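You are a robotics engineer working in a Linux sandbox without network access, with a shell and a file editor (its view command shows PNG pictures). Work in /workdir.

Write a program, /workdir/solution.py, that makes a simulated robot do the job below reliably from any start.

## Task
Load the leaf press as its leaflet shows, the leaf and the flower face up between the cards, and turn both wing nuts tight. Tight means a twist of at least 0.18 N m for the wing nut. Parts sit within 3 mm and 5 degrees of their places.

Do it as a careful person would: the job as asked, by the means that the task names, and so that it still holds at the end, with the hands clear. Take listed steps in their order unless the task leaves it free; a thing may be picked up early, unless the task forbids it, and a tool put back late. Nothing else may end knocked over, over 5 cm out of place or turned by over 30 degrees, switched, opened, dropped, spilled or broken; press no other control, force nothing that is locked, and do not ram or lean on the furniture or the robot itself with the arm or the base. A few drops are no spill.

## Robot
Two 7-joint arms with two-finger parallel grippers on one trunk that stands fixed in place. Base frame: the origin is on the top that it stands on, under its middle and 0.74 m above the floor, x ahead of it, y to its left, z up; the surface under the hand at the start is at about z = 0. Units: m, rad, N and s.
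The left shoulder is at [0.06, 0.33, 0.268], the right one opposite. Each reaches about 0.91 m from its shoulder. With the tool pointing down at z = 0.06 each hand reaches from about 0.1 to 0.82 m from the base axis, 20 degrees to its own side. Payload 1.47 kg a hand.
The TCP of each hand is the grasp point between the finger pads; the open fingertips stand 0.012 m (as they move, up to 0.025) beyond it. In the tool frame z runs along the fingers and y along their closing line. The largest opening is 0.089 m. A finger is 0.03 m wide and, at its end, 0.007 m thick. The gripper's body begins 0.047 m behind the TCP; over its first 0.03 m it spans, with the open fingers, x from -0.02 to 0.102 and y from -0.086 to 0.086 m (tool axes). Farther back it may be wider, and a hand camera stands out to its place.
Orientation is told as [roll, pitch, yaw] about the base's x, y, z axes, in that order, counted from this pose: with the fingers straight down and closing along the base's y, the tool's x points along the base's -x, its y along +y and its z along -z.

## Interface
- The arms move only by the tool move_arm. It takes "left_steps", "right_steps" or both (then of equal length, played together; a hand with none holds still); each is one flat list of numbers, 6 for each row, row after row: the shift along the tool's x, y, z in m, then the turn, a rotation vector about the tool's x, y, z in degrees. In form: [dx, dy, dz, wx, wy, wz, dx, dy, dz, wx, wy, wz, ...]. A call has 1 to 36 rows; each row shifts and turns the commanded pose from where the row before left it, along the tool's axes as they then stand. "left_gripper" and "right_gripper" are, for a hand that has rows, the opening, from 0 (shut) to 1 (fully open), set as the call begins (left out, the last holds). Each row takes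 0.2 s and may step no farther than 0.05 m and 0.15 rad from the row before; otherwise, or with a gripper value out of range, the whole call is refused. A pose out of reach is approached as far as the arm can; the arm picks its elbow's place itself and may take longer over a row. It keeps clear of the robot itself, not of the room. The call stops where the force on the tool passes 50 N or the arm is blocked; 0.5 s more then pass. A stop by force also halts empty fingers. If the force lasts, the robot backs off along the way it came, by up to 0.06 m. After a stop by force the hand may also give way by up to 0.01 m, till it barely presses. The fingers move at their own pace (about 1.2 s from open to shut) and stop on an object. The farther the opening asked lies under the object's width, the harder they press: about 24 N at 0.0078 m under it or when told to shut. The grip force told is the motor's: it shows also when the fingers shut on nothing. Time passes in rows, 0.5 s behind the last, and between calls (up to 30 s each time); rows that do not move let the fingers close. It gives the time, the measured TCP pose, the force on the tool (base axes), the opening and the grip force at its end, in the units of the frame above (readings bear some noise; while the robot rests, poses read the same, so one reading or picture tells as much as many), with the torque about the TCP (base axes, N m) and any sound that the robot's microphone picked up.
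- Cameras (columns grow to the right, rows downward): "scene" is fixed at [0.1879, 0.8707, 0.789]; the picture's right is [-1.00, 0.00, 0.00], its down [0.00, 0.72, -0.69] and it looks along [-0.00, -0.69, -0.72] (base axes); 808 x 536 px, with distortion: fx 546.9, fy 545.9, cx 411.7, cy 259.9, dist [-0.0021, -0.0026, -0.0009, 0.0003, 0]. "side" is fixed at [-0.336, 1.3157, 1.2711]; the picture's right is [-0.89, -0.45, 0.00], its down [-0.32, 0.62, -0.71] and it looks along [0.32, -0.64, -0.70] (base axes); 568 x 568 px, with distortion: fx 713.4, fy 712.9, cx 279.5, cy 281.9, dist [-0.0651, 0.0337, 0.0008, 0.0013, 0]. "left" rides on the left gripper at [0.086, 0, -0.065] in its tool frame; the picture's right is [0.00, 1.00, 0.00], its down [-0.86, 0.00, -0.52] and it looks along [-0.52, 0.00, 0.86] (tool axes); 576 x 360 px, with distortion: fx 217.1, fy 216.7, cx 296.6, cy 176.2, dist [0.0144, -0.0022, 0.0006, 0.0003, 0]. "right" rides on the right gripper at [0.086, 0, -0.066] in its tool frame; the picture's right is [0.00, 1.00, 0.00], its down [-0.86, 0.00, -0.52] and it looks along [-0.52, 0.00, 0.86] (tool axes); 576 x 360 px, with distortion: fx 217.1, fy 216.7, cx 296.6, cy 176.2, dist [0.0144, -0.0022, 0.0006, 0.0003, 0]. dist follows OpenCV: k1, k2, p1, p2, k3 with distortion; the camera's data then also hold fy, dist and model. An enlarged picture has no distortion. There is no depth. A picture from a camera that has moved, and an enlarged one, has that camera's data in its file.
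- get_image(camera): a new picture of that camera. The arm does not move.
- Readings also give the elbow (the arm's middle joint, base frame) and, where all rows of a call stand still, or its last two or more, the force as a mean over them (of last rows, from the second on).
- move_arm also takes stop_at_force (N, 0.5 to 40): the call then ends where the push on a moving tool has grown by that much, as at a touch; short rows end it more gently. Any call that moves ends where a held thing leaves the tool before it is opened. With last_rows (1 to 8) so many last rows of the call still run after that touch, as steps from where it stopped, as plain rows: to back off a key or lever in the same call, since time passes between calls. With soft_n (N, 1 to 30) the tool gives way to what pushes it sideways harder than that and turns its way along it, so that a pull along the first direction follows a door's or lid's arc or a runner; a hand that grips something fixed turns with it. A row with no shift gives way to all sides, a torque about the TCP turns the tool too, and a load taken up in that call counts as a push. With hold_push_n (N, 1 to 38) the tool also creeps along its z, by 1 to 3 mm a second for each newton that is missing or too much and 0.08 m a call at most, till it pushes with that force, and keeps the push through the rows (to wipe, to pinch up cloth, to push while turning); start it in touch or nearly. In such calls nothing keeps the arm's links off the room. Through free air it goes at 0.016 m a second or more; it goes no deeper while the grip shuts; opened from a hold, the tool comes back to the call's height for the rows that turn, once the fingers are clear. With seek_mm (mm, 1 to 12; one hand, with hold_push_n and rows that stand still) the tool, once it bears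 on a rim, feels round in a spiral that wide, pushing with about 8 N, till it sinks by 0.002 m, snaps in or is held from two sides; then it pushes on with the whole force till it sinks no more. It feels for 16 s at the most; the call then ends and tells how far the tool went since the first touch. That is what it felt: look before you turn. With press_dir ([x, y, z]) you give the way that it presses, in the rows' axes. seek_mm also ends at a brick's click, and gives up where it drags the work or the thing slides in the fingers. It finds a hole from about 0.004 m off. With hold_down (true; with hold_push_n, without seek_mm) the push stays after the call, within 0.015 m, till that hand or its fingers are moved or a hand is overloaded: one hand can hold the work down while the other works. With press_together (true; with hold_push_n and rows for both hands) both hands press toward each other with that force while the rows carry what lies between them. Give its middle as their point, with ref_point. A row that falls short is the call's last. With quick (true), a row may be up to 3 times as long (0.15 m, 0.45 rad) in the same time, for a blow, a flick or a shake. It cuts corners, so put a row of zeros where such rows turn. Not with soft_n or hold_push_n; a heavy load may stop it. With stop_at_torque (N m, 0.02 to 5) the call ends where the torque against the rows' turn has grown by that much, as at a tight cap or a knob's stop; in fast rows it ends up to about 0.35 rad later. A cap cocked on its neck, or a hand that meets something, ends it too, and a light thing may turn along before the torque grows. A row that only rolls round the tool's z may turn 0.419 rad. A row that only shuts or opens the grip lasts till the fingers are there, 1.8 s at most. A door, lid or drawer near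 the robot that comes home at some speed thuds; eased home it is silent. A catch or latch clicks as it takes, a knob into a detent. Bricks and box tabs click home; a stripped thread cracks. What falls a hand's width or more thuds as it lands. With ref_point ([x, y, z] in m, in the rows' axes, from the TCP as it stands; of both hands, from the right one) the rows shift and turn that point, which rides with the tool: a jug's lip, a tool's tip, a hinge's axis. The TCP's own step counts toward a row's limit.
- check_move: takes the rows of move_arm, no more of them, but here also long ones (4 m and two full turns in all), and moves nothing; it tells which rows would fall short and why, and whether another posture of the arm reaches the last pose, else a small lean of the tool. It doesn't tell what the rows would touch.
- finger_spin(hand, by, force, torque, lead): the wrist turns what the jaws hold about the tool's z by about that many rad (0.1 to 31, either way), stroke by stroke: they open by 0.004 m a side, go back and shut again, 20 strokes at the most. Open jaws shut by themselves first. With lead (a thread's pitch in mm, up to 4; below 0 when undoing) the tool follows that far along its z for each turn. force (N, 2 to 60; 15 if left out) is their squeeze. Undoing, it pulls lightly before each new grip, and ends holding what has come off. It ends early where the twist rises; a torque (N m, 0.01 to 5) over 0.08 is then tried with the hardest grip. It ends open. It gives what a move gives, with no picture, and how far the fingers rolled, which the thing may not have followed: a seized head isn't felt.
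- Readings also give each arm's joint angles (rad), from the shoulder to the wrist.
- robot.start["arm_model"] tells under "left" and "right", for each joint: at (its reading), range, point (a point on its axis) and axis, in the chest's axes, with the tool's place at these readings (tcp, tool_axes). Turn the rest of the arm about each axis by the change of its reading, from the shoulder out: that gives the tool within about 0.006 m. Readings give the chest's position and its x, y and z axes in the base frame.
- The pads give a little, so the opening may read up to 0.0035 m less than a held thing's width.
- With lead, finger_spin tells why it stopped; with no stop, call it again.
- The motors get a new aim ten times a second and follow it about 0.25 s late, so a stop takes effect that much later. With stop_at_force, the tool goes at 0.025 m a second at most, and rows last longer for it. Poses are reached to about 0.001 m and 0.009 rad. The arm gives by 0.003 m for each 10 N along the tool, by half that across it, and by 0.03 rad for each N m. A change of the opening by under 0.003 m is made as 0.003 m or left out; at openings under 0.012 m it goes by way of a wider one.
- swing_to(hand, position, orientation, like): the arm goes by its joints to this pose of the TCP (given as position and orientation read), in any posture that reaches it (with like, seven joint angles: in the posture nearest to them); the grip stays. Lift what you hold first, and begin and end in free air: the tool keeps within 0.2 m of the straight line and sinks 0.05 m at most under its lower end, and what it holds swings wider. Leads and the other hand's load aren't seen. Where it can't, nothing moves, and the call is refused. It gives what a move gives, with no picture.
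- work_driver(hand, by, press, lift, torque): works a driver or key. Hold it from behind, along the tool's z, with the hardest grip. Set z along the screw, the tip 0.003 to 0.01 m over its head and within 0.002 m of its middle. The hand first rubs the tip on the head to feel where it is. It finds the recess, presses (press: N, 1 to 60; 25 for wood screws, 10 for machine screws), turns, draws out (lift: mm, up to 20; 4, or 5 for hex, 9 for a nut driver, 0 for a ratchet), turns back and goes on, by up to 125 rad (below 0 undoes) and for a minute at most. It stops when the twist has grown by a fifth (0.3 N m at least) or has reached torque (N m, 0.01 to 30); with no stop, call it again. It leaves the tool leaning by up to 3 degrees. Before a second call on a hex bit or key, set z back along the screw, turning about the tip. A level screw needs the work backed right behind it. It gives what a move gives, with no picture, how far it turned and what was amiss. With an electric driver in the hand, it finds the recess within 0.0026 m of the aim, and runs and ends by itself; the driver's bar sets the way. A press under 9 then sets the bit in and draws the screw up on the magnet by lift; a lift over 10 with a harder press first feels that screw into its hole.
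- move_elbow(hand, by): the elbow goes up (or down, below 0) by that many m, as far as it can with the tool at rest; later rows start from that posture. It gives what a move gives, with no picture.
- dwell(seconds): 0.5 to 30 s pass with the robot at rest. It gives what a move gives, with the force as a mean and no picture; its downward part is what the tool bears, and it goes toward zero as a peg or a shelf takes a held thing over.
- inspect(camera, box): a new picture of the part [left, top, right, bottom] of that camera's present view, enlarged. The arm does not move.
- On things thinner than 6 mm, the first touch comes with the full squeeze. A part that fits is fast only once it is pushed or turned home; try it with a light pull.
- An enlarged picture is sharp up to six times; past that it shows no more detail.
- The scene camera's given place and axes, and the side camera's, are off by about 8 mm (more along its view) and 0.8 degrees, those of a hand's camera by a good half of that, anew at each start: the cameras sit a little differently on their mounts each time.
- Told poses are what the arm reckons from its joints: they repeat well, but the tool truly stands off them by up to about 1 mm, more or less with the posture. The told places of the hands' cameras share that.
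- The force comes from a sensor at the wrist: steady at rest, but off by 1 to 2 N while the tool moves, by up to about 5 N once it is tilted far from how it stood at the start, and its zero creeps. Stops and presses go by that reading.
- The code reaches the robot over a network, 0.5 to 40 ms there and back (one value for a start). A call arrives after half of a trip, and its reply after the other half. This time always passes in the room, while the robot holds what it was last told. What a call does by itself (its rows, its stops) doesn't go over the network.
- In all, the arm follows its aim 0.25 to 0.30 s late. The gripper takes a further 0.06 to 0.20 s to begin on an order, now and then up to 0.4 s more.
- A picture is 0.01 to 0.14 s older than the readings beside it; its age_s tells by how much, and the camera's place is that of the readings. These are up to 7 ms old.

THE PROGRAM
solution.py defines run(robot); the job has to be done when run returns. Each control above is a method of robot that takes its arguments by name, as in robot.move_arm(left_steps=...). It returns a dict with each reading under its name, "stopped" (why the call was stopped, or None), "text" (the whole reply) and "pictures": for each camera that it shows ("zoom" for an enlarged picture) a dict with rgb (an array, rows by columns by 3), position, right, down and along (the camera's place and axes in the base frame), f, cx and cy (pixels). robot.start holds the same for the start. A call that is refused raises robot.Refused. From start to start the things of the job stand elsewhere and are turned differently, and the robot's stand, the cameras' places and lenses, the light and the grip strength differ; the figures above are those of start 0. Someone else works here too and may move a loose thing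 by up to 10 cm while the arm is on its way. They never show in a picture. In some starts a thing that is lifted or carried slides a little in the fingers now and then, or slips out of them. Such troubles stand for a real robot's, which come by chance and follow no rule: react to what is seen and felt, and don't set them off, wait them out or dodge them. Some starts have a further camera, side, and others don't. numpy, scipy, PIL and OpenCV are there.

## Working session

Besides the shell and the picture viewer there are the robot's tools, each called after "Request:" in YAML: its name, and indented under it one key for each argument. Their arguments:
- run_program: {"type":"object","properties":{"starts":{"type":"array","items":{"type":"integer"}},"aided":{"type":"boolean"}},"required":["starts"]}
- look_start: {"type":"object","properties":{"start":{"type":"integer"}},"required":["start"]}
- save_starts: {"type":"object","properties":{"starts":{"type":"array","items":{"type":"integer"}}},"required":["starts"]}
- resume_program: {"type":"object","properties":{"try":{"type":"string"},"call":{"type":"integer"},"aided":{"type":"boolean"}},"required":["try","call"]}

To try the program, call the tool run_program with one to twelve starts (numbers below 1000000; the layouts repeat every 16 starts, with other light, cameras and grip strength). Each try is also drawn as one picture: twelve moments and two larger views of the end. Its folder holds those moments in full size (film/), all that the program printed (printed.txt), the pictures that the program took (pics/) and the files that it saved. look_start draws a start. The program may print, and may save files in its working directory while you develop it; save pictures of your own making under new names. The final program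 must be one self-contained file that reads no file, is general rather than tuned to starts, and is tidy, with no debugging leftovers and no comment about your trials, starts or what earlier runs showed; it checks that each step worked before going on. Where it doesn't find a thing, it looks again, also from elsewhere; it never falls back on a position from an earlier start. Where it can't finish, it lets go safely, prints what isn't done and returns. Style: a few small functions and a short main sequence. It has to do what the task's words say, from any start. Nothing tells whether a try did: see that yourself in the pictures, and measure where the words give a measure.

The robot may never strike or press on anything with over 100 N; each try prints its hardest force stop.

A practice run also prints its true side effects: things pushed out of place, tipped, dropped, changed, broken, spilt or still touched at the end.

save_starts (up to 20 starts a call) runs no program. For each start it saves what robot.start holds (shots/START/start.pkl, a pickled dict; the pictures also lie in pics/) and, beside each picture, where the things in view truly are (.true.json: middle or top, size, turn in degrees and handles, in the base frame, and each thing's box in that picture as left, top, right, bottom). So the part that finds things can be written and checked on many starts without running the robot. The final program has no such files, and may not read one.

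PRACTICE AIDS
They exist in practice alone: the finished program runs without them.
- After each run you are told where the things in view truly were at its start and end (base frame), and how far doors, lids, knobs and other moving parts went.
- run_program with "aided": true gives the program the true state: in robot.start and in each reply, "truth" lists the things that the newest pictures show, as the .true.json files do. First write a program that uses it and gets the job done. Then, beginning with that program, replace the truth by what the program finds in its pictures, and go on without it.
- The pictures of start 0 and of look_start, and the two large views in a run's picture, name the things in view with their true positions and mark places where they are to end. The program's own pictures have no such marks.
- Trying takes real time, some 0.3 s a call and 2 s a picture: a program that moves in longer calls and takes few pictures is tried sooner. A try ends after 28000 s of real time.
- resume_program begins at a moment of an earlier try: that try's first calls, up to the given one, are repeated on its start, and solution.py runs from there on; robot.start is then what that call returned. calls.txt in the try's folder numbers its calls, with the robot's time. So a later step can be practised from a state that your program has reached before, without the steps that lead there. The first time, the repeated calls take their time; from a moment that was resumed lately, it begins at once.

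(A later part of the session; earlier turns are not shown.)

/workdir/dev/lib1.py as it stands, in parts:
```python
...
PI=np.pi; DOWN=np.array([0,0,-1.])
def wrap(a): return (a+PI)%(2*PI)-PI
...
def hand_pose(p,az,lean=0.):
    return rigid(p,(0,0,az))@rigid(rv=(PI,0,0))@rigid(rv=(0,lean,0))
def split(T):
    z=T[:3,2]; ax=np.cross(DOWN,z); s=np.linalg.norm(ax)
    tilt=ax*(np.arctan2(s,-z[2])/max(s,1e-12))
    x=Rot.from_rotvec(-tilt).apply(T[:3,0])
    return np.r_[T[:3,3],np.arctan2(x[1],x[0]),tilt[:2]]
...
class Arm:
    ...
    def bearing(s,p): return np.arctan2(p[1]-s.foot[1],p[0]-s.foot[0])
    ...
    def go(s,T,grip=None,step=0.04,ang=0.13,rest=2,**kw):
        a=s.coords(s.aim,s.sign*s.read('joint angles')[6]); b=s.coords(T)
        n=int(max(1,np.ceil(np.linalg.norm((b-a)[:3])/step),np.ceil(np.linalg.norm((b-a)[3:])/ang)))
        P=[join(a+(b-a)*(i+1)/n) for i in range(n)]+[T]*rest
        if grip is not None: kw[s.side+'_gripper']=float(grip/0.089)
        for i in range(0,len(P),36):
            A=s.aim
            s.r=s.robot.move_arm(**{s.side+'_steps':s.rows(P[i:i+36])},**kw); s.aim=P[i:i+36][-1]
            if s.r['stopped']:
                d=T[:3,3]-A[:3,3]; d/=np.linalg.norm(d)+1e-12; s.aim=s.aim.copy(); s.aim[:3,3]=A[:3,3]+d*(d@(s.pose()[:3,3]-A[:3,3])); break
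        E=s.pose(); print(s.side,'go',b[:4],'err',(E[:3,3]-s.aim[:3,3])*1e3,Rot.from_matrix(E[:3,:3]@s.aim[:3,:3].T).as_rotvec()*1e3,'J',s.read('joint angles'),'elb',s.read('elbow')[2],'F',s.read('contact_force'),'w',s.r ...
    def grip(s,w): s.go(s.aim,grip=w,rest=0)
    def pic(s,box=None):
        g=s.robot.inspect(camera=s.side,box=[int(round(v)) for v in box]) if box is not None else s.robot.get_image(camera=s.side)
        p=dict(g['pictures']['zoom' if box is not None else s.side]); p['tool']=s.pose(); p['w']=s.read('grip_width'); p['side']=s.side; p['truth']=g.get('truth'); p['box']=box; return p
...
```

View /workdir/dev/a.png

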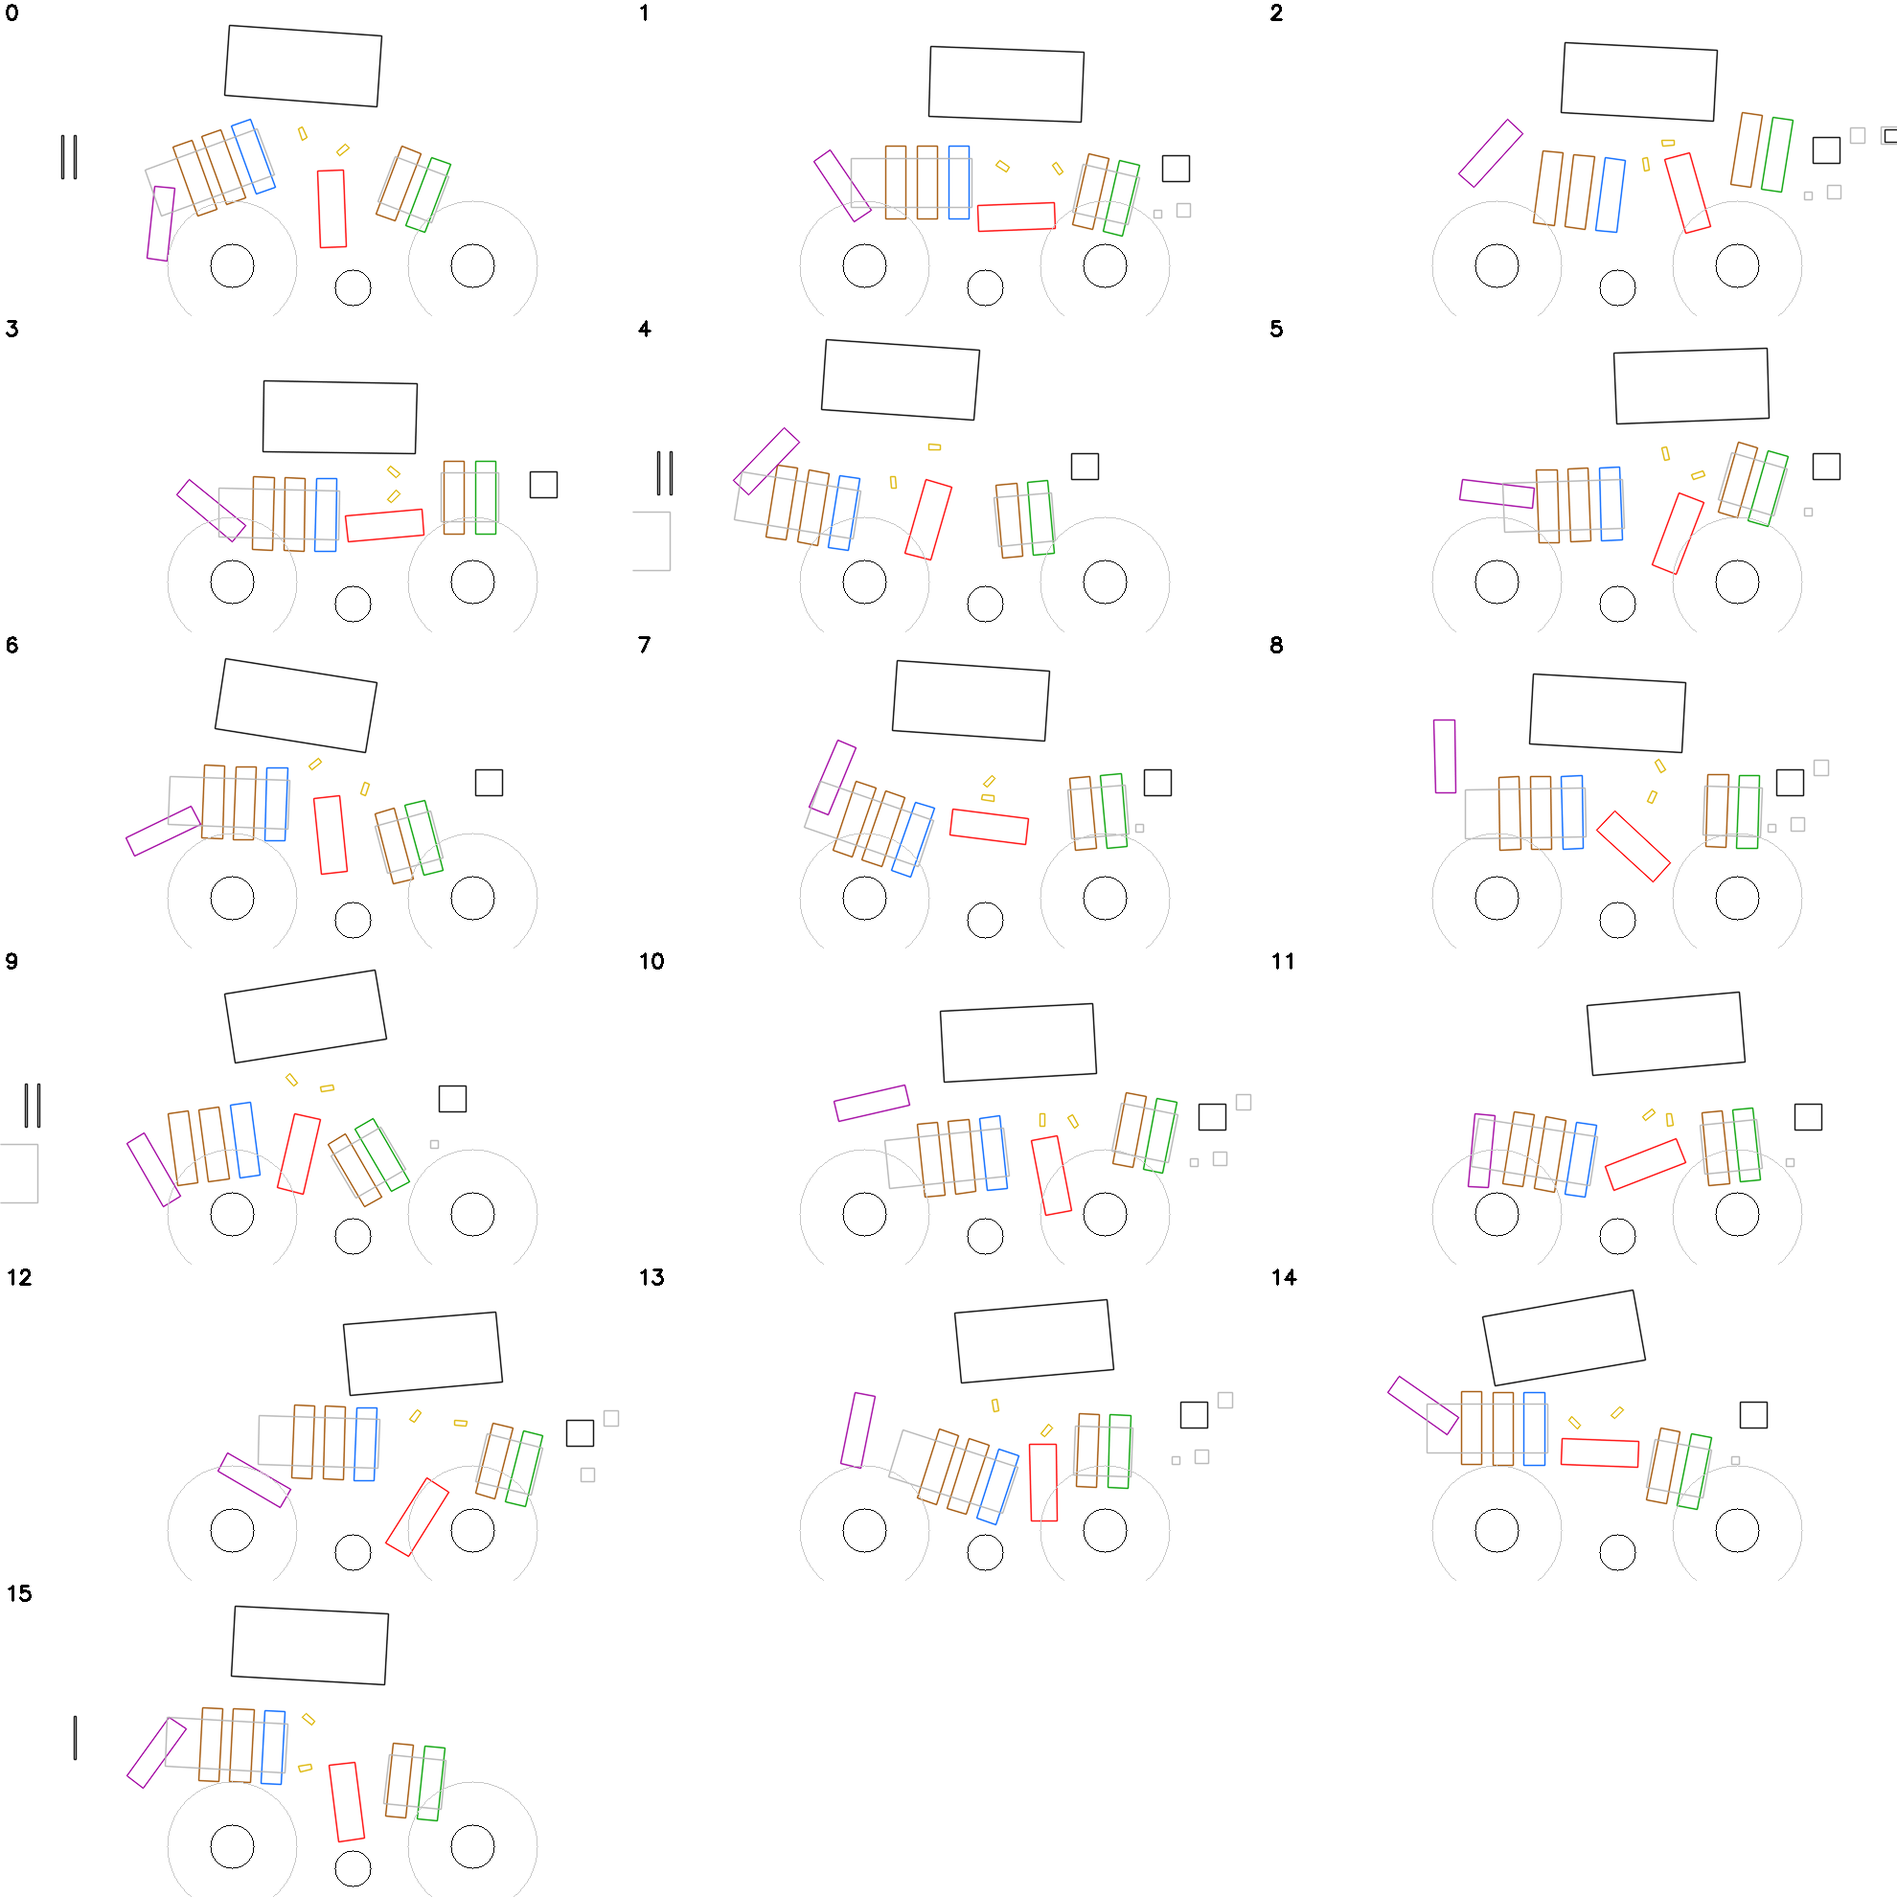

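```bash
cd /workdir; sed -i 's/^        E=s.pose(); print(s.side/        E=s.pose()\n        if s.r["stopped"] or s.read("elbow")[2]<0.4 or "out of reach" in s.r["text"]: print(s.side/' dev/lib1.py; cat dev/lib1.py > solution.py; cat >> solution.py <<'E'
def run(robot):
    L,R=Arm(robot,'left'),Arm(robot,'right'); out={'survey':[],'cal':[],'base':[],'board':[],'nut':[]}
    def park(a): a.go(hand_pose([0.285,a.sign*0.72,0.35],a.sign*1.0))
    for a in (L,R):
        T=a.aim.copy(); T[2,3]=0.35; a.go(T); park(a)
    seen={}
    def note(p):
        for t in p['truth']: seen[(t['name'],round(t['centre'][0],2),round(t['centre'][1],2))]=t
        return p
    def via(a,T):
        q=split(a.aim); g=split(T)
        a.go(hand_pose([q[0],q[1],0.2],q[3]),rest=0); a.go(hand_pose([0.3,q[1],0.2],q[3]),rest=0); a.go(hand_pose([0.3,g[1],0.2],g[3]),rest=0); a.go(hand_pose([g[0],g[1],0.2],g[3]),rest=0); a.go(T)
    def dist(a,t): return np.linalg.norm(np.array(t['centre'][:2])-a.foot)
    def facing(a,t):
        az=np.radians(t['yaw'])
        return az+PI if abs(wrap(az-a.bearing(t['centre'])))>PI/2 else az
    done=set()
    for a in (L,R):
        for y in (0.55,0.3,0.05):
            a.go(hand_pose([0.36,a.sign*y,0.31],0,np.radians(10)))
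            out['survey'].append(note(a.pic([0,0,576,360])))
        named=lambda n:[t for t in seen.values() if t['name']==n]
        t=min(named('corrugated card'),key=lambda t:abs(dist(a,t)-0.35))
        c=np.array(t['centre']); az=facing(a,t); v=[]; rel=wrap(az-a.bearing(c))
        via(a,hand_pose([c[0],c[1],0.15],az))
        for dz,daz,dx in ((0.15,0,0),(0.09,0,0),(0.21,0,-0.03),(0.15,-np.sign(rel)*PI/2,0),(0.15,-np.sign(rel)*min(PI,2.5+abs(rel)),0)):
            a.go(hand_pose([c[0]+dx*np.cos(az),c[1]+dx*np.sin(az),dz],az+daz)); v.append(a.pic([96,0,480,240]) if dz>0.1 else a.pic([0,0,576,360]))
        out['cal'].append(v)
        for n,k in (('press base','base'),('top board','board')):
            for t in named(n):
                if k in done or not 0.2<dist(a,t)<0.62: continue
                done.add(k); c=t['centre']; az=facing(a,t)
                via(a,hand_pose([c[0],c[1],0.15],az)); out[k].append(a.pic([96,0,480,240]))
                if k=='base':
                    a.go(hand_pose([c[0],c[1],0.1],az)); out[k].append(a.pic([248,12,344,72])); out[k].append(a.pic([0,0,576,360]))
        if a is R:
            for t in named('wing nut'):
                c=t['centre']; via(a,hand_pose([c[0]-0.086,c[1],0.08],0)); out['nut'].append(a.pic([216,0,376,100]))
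                a.go(hand_pose([c[0]-0.02,c[1],0.08],0)); out['nut'].append(a.pic([216,70,376,170]))
        via(a,hand_pose([0.3,a.sign*0.1,0.33],0)); park(a)
    pickle.dump(out,open('data.pkl','wb'))
E
```

```text
(no output)
```

Request:
run_program:
  starts: [16,17,18,19,20,21,22,23]
  aided: true

```text
start 16: the program ran to its end; ended at 126 s after 89 calls; force stops 0; side effects: none; picture: runs/011_start16/film.png
truly, at the start (base frame, m): press base middle [0.216, 0.057, 0.027], turned 2.0 degrees; corrugated card middle [0.33, 0.353, 0.016], turned 20.0 degrees; leaf blotter middle [0.254, -0.208, 0.016], turned -21.0 degrees; corrugated card middle [0.3, 0.433, 0.016], turned 20.0 degrees; flower blotter middle [0.359, 0.272, 0.016], turned 20.0 degrees; corrugated card middle [0.284, -0.127, 0.016], turned -21.0 degrees; top board middle [0.176, 0.526, 0.018], turned 174.0 degrees; wing nut middle [0.423, 0.137, 0.007], turned -157.0 degrees; wing nut middle [0.378, 0.027, 0.007], turned -50.0 degrees; leaf press leaflet middle [0.608, 0.136, 0.133], turned -94.0 degrees; long slatted rest middle [0.315, 0.393, 0.007], turned -70.0 degrees; short slatted rest middle [0.269, -0.168, 0.007], turned -111.0 degrees
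truly, at the end (base frame, m): press base middle [0.216, 0.057, 0.027], turned 2.0 degrees; corrugated card middle [0.33, 0.353, 0.016], turned 20.0 degrees; leaf blotter middle [0.254, -0.208, 0.016], turned -21.0 degrees; corrugated card middle [0.3, 0.433, 0.016], turned 20.0 degrees; flower blotter middle [0.359, 0.272, 0.016], turned 20.0 degrees; corrugated card middle [0.284, -0.127, 0.016], turned -21.0 degrees; top board middle [0.176, 0.526, 0.018], turned 174.0 degrees; wing nut middle [0.423, 0.137, 0.007], turned -157.0 degrees; wing nut middle [0.378, 0.027, 0.007], turned -50.0 degrees; mesh screen middle [0.357, 0.761, 0.06], turned 0.0 degrees; mesh screen middle [0.357, 0.797, 0.06], turned 0.0 degrees; mesh screen middle [0.357, 0.833, 0.06], turned 0.0 degrees; flower brew flagon middle [0.377, -0.805, 0.068], turned -90.0 degrees; mesh screen middle [0.357, 0.869, 0.06], turned 0.0 degrees; screen stand middle [0.357, 0.815, 0.018], turned -90.0 degrees; red airlock middle [0.417, -0.552, 0.051], turned -90.0 degrees

start 17: the program ran to its end; ended at 123 s after 89 calls; force stops 0; side effects: none; picture: runs/011_start17/film.png
truly, at the start (base frame, m): press base middle [0.194, -0.086, 0.027], turned -88.0 degrees; corrugated card middle [0.287, 0.158, 0.016], turned 0.0 degrees; leaf blotter middle [0.245, -0.374, 0.016], turned -13.0 degrees; corrugated card middle [0.287, 0.244, 0.016], turned 0.0 degrees; flower blotter middle [0.287, 0.072, 0.016], turned 0.0 degrees; corrugated card middle [0.264, -0.29, 0.016], turned -13.0 degrees; top board middle [0.278, 0.391, 0.015], turned -146.0 degrees; wing nut middle [0.333, -0.049, 0.007], turned 55.0 degrees; wing nut middle [0.327, -0.2, 0.007], turned -145.0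 degrees; leaf press leaflet middle [0.558, -0.059, 0.133], turned -92.0 degrees; root brew flagon middle [0.327, -0.525, 0.068], turned -90.0 degrees; long slatted rest middle [0.287, 0.201, 0.007], turned -90.0 degrees; short slatted rest middle [0.255, -0.332, 0.007], turned -103.0 degrees; airlock bell middle [0.202, -0.475, 0.016], turned -90.0 degrees; yellow airlock cap middle [0.367, -0.61, 0.006], turned -90.0 degrees; yellow bung middle [0.212, -0.545, 0.014], turned -90.0 degrees
truly, at the end (base frame, m): press base middle [0.194, -0.086, 0.027], turned -88.0 degrees; corrugated card middle [0.287, 0.158, 0.016], turned 0.0 degrees; leaf blotter middle [0.245, -0.374, 0.016], turned -13.0 degrees; corrugated card middle [0.287, 0.244, 0.016], turned 0.0 degrees; flower blotter middle [0.287, 0.072, 0.016], turned 0.0 degrees; corrugated card middle [0.264, -0.29, 0.016], turned -13.0 degrees; top board middle [0.278, 0.391, 0.015], turned -146.0 degrees; wing nut middle [0.333, -0.049, 0.007], turned 55.0 degrees; wing nut middle [0.327, -0.2, 0.007], turned -145.0 degrees; red airlock middle [0.367, -0.702, 0.051], turned -90.0 degrees; airlock block middle [0.367, -0.74, 0.017], turned -90.0 degrees; root brew flagon middle [0.327, -0.525, 0.068], turned -90.0 degrees; yellow airlock cap middle [0.367, -0.61, 0.006], turned -90.0 degrees; yellow bung middle [0.212, -0.545, 0.014], turned -90.0 degrees; airlock leaflet middle [0.571, -0.74, 0.133], turned -90.0 degrees; airlock bell middle [0.202, -0.475, 0.016], turned -90.0 degrees

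start 18: the program ran to its end; ended at 122 s after 89 calls; force stops 0; side effects: none; picture: runs/011_start18/film.png
truly, at the start (base frame, m): press base middle [0.259, -0.194, 0.027], turned 16.0 degrees; corrugated card middle [0.263, 0.103, 0.016], turned -7.0 degrees; leaf blotter middle [0.364, -0.44, 0.016], turned -9.0 degrees; corrugated card middle [0.273, 0.189, 0.016], turned -7.0 degrees; flower blotter middle [0.253, 0.018, 0.016], turned -7.0 degrees; corrugated card middle [0.378, -0.355, 0.016], turned -9.0 degrees; top board middle [0.368, 0.348, 0.006], turned -42.0 degrees; wing nut middle [0.338, -0.079, 0.007], turned 11.0 degrees; wing nut middle [0.397, -0.14, 0.007], turned -88.0 degrees; short slatted rest middle [0.371, -0.397, 0.007], turned -99.0 degrees; root brew flagon middle [0.377, -0.575, 0.068], turned -90.0 degrees; airlock bell middle [0.252, -0.525, 0.016], turned -90.0 degrees; leaf press leaflet middle [0.565, -0.06, 0.133], turned -93.0 degrees; long slatted rest middle [0.268, 0.146, 0.007], turned -97.0 degrees; yellow bung middle [0.262, -0.595, 0.014], turned -90.0 degrees; yellow airlock cap middle [0.417, -0.66, 0.006], turned -90.0 degrees
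truly, at the end (base frame, m): press base middle [0.259, -0.194, 0.027], turned 16.0 degrees; corrugated card middle [0.263, 0.103, 0.016], turned -7.0 degrees; leaf blotter middle [0.364, -0.44, 0.016], turned -9.0 degrees; corrugated card middle [0.273, 0.189, 0.016], turned -7.0 degrees; flower blotter middle [0.253, 0.018, 0.016], turned -7.0 degrees; corrugated card middle [0.378, -0.355, 0.016], turned -9.0 degrees; top board middle [0.368, 0.348, 0.006], turned -42.0 degrees; wing nut middle [0.338, -0.079, 0.007], turned 11.0 degrees; wing nut middle [0.397, -0.14, 0.007], turned -88.0 degrees; mesh screen middle [0.357, 0.669, 0.06], turned 0.0 degrees; mesh screen middle [0.357, 0.633, 0.06], turned 0.0 degrees; red airlock middle [0.417, -0.752, 0.051], turned -90.0 degrees; mesh screen middle [0.357, 0.597, 0.06], turned 0.0 degrees; mesh screen middle [0.357, 0.561, 0.06], turned 0.0 degrees; root brew flagon middle [0.377, -0.575, 0.068], turned -90.0 degrees; yellow bung middle [0.262, -0.595, 0.014], turned -90.0 degrees

start 19: the program ran to its end; ended at 125 s after 89 calls; force stops 0; side effects: none; picture: runs/011_start19/film.png
truly, at the start (base frame, m): press base middle [0.215, -0.089, 0.027], turned -85.0 degrees; corrugated card middle [0.245, 0.159, 0.016], turned -1.0 degrees; leaf blotter middle [0.291, -0.365, 0.016], turned 0.0 degrees; corrugated card middle [0.247, 0.245, 0.016], turned -1.0 degrees; flower blotter middle [0.243, 0.073, 0.016], turned -1.0 degrees; corrugated card middle [0.291, -0.279, 0.016], turned 0.0 degrees; top board middle [0.256, 0.389, 0.014], turned 50.0 degrees; wing nut middle [0.362, -0.112, 0.007], turned 51.0 degrees; wing nut middle [0.294, -0.113, 0.007], turned 137.0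 degrees; leaf press leaflet middle [0.511, 0.035, 0.133], turned -91.0 degrees; long slatted rest middle [0.246, 0.202, 0.007], turned -91.0 degrees; short slatted rest middle [0.291, -0.322, 0.007], turned -90.0 degrees
truly, at the end (base frame, m): press base middle [0.215, -0.089, 0.027], turned -85.0 degrees; corrugated card middle [0.245, 0.159, 0.016], turned -1.0 degrees; leaf blotter middle [0.291, -0.365, 0.016], turned 0.0 degrees; corrugated card middle [0.247, 0.245, 0.016], turned -1.0 degrees; flower blotter middle [0.243, 0.073, 0.016], turned -1.0 degrees; corrugated card middle [0.291, -0.279, 0.016], turned 0.0 degrees; top board middle [0.256, 0.389, 0.014], turned 50.0 degrees; wing nut middle [0.362, -0.112, 0.007], turned 51.0 degrees; wing nut middle [0.294, -0.113, 0.007], turned 137.0 degrees; mesh screen middle [0.307, 0.719, 0.06], turned 0.0 degrees; mesh screen middle [0.307, 0.683, 0.06], turned 0.0 degrees; mesh screen middle [0.307, 0.647, 0.06], turned 0.0 degrees; red airlock middle [0.367, -0.702, 0.051], turned -90.0 degrees; mesh screen middle [0.307, 0.611, 0.06], turned 0.0 degrees; airlock block middle [0.367, -0.74, 0.017], turned -90.0 degrees; screen stand middle [0.307, 0.665, 0.018], turned -90.0 degrees

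start 20: the program ran to its end; ended at 127 s after 89 calls; force stops 0; side effects: none; picture: runs/011_start20/film.png
truly, at the start (base frame, m): press base middle [0.23, 0.155, 0.027], turned 164.0 degrees; corrugated card middle [0.263, 0.472, 0.016], turned -9.0 degrees; leaf blotter middle [0.235, -0.153, 0.016], turned 5.0 degrees; corrugated card middle [0.277, 0.557, 0.016], turned -9.0 degrees; flower blotter middle [0.249, 0.387, 0.016], turned -9.0 degrees; corrugated card middle [0.227, -0.068, 0.016], turned 5.0 degrees; top board middle [0.392, 0.6, 0.016], turned 136.0 degrees; wing nut middle [0.333, 0.25, 0.007], turned -177.0 degrees; wing nut middle [0.43, 0.137, 0.007], turned -92.0 degrees; short slatted rest middle [0.231, -0.11, 0.007], turned -85.0 degrees; leaf press leaflet middle [0.614, 0.232, 0.133], turned -94.0 degrees; safe roof middle [0.172, 0.945, 0.017], turned -90.0 degrees; root brew flagon middle [0.377, -0.275, 0.068], turned -90.0 degrees; mesh screen middle [0.357, 0.861, 0.06], turned 0.0 degrees; airlock bell middle [0.252, -0.225, 0.016], turned -90.0 degrees; mesh screen middle [0.357, 0.897, 0.06], turned 0.0 degrees
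truly, at the end (base frame, m): press base middle [0.23, 0.155, 0.027], turned 164.0 degrees; corrugated card middle [0.263, 0.472, 0.016], turned -9.0 degrees; leaf blotter middle [0.235, -0.153, 0.016], turned 5.0 degrees; corrugated card middle [0.277, 0.557, 0.016], turned -9.0 degrees; flower blotter middle [0.249, 0.387, 0.016], turned -9.0 degrees; corrugated card middle [0.227, -0.068, 0.016], turned 5.0 degrees; top board middle [0.392, 0.6, 0.016], turned 136.0 degrees; wing nut middle [0.333, 0.25, 0.007], turned -177.0 degrees; wing nut middle [0.43, 0.137, 0.007], turned -92.0 degrees; flower brew flagon middle [0.377, -0.705, 0.068], turned -90.0 degrees; mesh screen middle [0.357, 0.861, 0.06], turned 0.0 degrees; mesh screen middle [0.357, 0.897, 0.06], turned 0.0 degrees; mesh screen middle [0.357, 0.933, 0.06], turned 0.0 degrees; mesh screen middle [0.357, 0.969, 0.06], turned 0.0 degrees; screen stand middle [0.357, 0.915, 0.018], turned -90.0 degrees; long slatted rest middle [0.27, 0.514, 0.007], turned -99.0 degrees

start 21: the program ran to its end; ended at 132 s after 90 calls; force stops 0; side effects: none; picture: runs/011_start21/film.png
truly, at the start (base frame, m): press base middle [0.192, -0.167, 0.027], turned 159.0 degrees; corrugated card middle [0.271, 0.104, 0.016], turned 2.0 degrees; leaf blotter middle [0.316, -0.414, 0.016], turned -16.0 degrees; corrugated card middle [0.267, 0.19, 0.016], turned 2.0 degrees; flower blotter middle [0.274, 0.018, 0.016], turned 2.0 degrees; corrugated card middle [0.339, -0.331, 0.016], turned -16.0 degrees; top board middle [0.302, 0.329, 0.016], turned -97.0 degrees; wing nut middle [0.352, -0.222, 0.007], turned 107.0 degrees; wing nut middle [0.412, -0.133, 0.007], turned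 12.0 degrees; leaf press leaflet middle [0.598, -0.205, 0.133], turned -88.0 degrees; short slatted rest middle [0.328, -0.373, 0.007], turned -106.0 degrees; root brew flagon middle [0.377, -0.575, 0.068], turned -90.0 degrees; long slatted rest middle [0.269, 0.147, 0.007], turned -88.0 degrees; airlock bell middle [0.252, -0.525, 0.016], turned -90.0 degrees; yellow bung middle [0.262, -0.595, 0.014], turned -90.0 degrees; yellow airlock cap middle [0.417, -0.66, 0.006], turned -90.0 degrees
truly, at the end (base frame, m): press base middle [0.192, -0.167, 0.027], turned 159.0 degrees; corrugated card middle [0.271, 0.104, 0.016], turned 2.0 degrees; leaf blotter middle [0.316, -0.414, 0.016], turned -16.0 degrees; corrugated card middle [0.267, 0.19, 0.016], turned 2.0 degrees; flower blotter middle [0.274, 0.018, 0.016], turned 2.0 degrees; corrugated card middle [0.339, -0.331, 0.016], turned -16.0 degrees; top board middle [0.302, 0.329, 0.016], turned -97.0 degrees; wing nut middle [0.352, -0.222, 0.007], turned 107.0 degrees; wing nut middle [0.412, -0.133, 0.007], turned 12.0 degrees; red airlock middle [0.417, -0.752, 0.051], turned -90.0 degrees; root brew flagon middle [0.377, -0.575, 0.068], turned -90.0 degrees; yellow bung middle [0.262, -0.595, 0.014], turned -90.0 degrees; airlock block middle [0.417, -0.79, 0.017], turned -90.0 degrees; yellow airlock cap middle [0.417, -0.66, 0.006], turned -90.0 degrees; airlock bell middle [0.252, -0.525, 0.016], turned -90.0 degrees; flower brew flagon middle [0.377, -1.005, 0.068], turned -90.0 degrees

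start 22: the program ran to its end; ended at 125 s after 89 calls; force stops 0; side effects: none; picture: runs/011_start22/film.png
truly, at the start (base frame, m): press base middle [0.233, 0.061, 0.027], turned -174.0 degrees; corrugated card middle [0.32, 0.296, 0.016], turned -2.0 degrees; leaf blotter middle [0.225, -0.197, 0.016], turned 15.0 degrees; corrugated card middle [0.323, 0.382, 0.016], turned -2.0 degrees; flower blotter middle [0.317, 0.21, 0.016], turned -2.0 degrees; corrugated card middle [0.202, -0.114, 0.016], turned 15.0 degrees; top board middle [0.243, 0.52, 0.017], turned -64.0 degrees; wing nut middle [0.428, 0.102, 0.007], turned -52.0 degrees; wing nut middle [0.359, -0.034, 0.007], turned -18.0 degrees; leaf press leaflet middle [0.588, 0.156, 0.133], turned -99.0 degrees; long slatted rest middle [0.322, 0.339, 0.007], turned -92.0 degrees; short slatted rest middle [0.213, -0.155, 0.007], turned -75.0 degrees
truly, at the end (base frame, m): press base middle [0.233, 0.061, 0.027], turned -174.0 degrees; corrugated card middle [0.32, 0.296, 0.016], turned -2.0 degrees; leaf blotter middle [0.225, -0.197, 0.016], turned 15.0 degrees; corrugated card middle [0.323, 0.382, 0.016], turned -2.0 degrees; flower blotter middle [0.317, 0.21, 0.016], turned -2.0 degrees; corrugated card middle [0.202, -0.114, 0.016], turned 15.0 degrees; top board middle [0.243, 0.52, 0.017], turned -64.0 degrees; wing nut middle [0.428, 0.102, 0.007], turned -52.0 degrees; wing nut middle [0.359, -0.034, 0.007], turned -18.0 degrees; mesh screen middle [0.357, 0.761, 0.06], turned 0.0 degrees; mesh screen middle [0.357, 0.797, 0.06], turned 0.0 degrees; mesh screen middle [0.357, 0.833, 0.06], turned 0.0 degrees; flower brew flagon middle [0.377, -0.805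, 0.068], turned -90.0 degrees; mesh screen middle [0.357, 0.869, 0.06], turned 0.0 degrees; screen stand middle [0.357, 0.815, 0.018], turned -90.0 degrees; red airlock middle [0.417, -0.552, 0.051], turned -90.0 degrees

start 23: the program ran to its end; ended at 126 s after 89 calls; force stops 0; side effects: none; picture: runs/011_start23/film.png
truly, at the start (base frame, m): press base middle [0.255, -0.012, 0.027], turned -97.0 degrees; corrugated card middle [0.249, 0.278, 0.016], turned -19.0 degrees; leaf blotter middle [0.299, -0.355, 0.016], turned 5.0 degrees; corrugated card middle [0.277, 0.359, 0.016], turned -19.0 degrees; flower blotter middle [0.22, 0.197, 0.016], turned -19.0 degrees; corrugated card middle [0.292, -0.269, 0.016], turned 5.0 degrees; top board middle [0.391, 0.418, 0.018], turned 157.0 degrees; wing nut middle [0.335, -0.009, 0.007], turned -97.0 degrees; wing nut middle [0.38, -0.012, 0.007], turned 136.0 degrees; leaf press leaflet middle [0.602, 0.039, 0.133], turned -94.0 degrees; long slatted rest middle [0.263, 0.318, 0.007], turned -109.0 degrees; short slatted rest middle [0.296, -0.312, 0.007], turned -85.0 degrees; root brew flagon middle [0.377, -0.475, 0.068], turned -90.0 degrees; airlock bell middle [0.252, -0.425, 0.016], turned -90.0 degrees; mesh screen middle [0.357, 0.661, 0.06], turned 0.0 degrees
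truly, at the end (base frame, m): press base middle [0.255, -0.012, 0.027], turned -97.0 degrees; corrugated card middle [0.249, 0.278, 0.016], turned -19.0 degrees; leaf blotter middle [0.299, -0.355, 0.016], turned 5.0 degrees; corrugated card middle [0.277, 0.359, 0.016], turned -19.0 degrees; flower blotter middle [0.22, 0.197, 0.016], turned -19.0 degrees; corrugated card middle [0.292, -0.269, 0.016], turned 5.0 degrees; top board middle [0.391, 0.418, 0.018], turned 157.0 degrees; wing nut middle [0.335, -0.009, 0.007], turned -97.0 degrees; wing nut middle [0.38, -0.012, 0.007], turned 136.0 degrees; mesh screen middle [0.357, 0.733, 0.06], turned 0.0 degrees; mesh screen middle [0.357, 0.697, 0.06], turned 0.0 degrees; mesh screen middle [0.357, 0.769, 0.06], turned 0.0 degrees; mesh screen middle [0.357, 0.661, 0.06], turned 0.0 degrees; red airlock middle [0.417, -0.652, 0.051], turned -90.0 degrees; screen stand middle [0.357, 0.715, 0.018], turned -90.0 degrees; airlock block middle [0.417, -0.69, 0.017], turned -90.0 degrees
```

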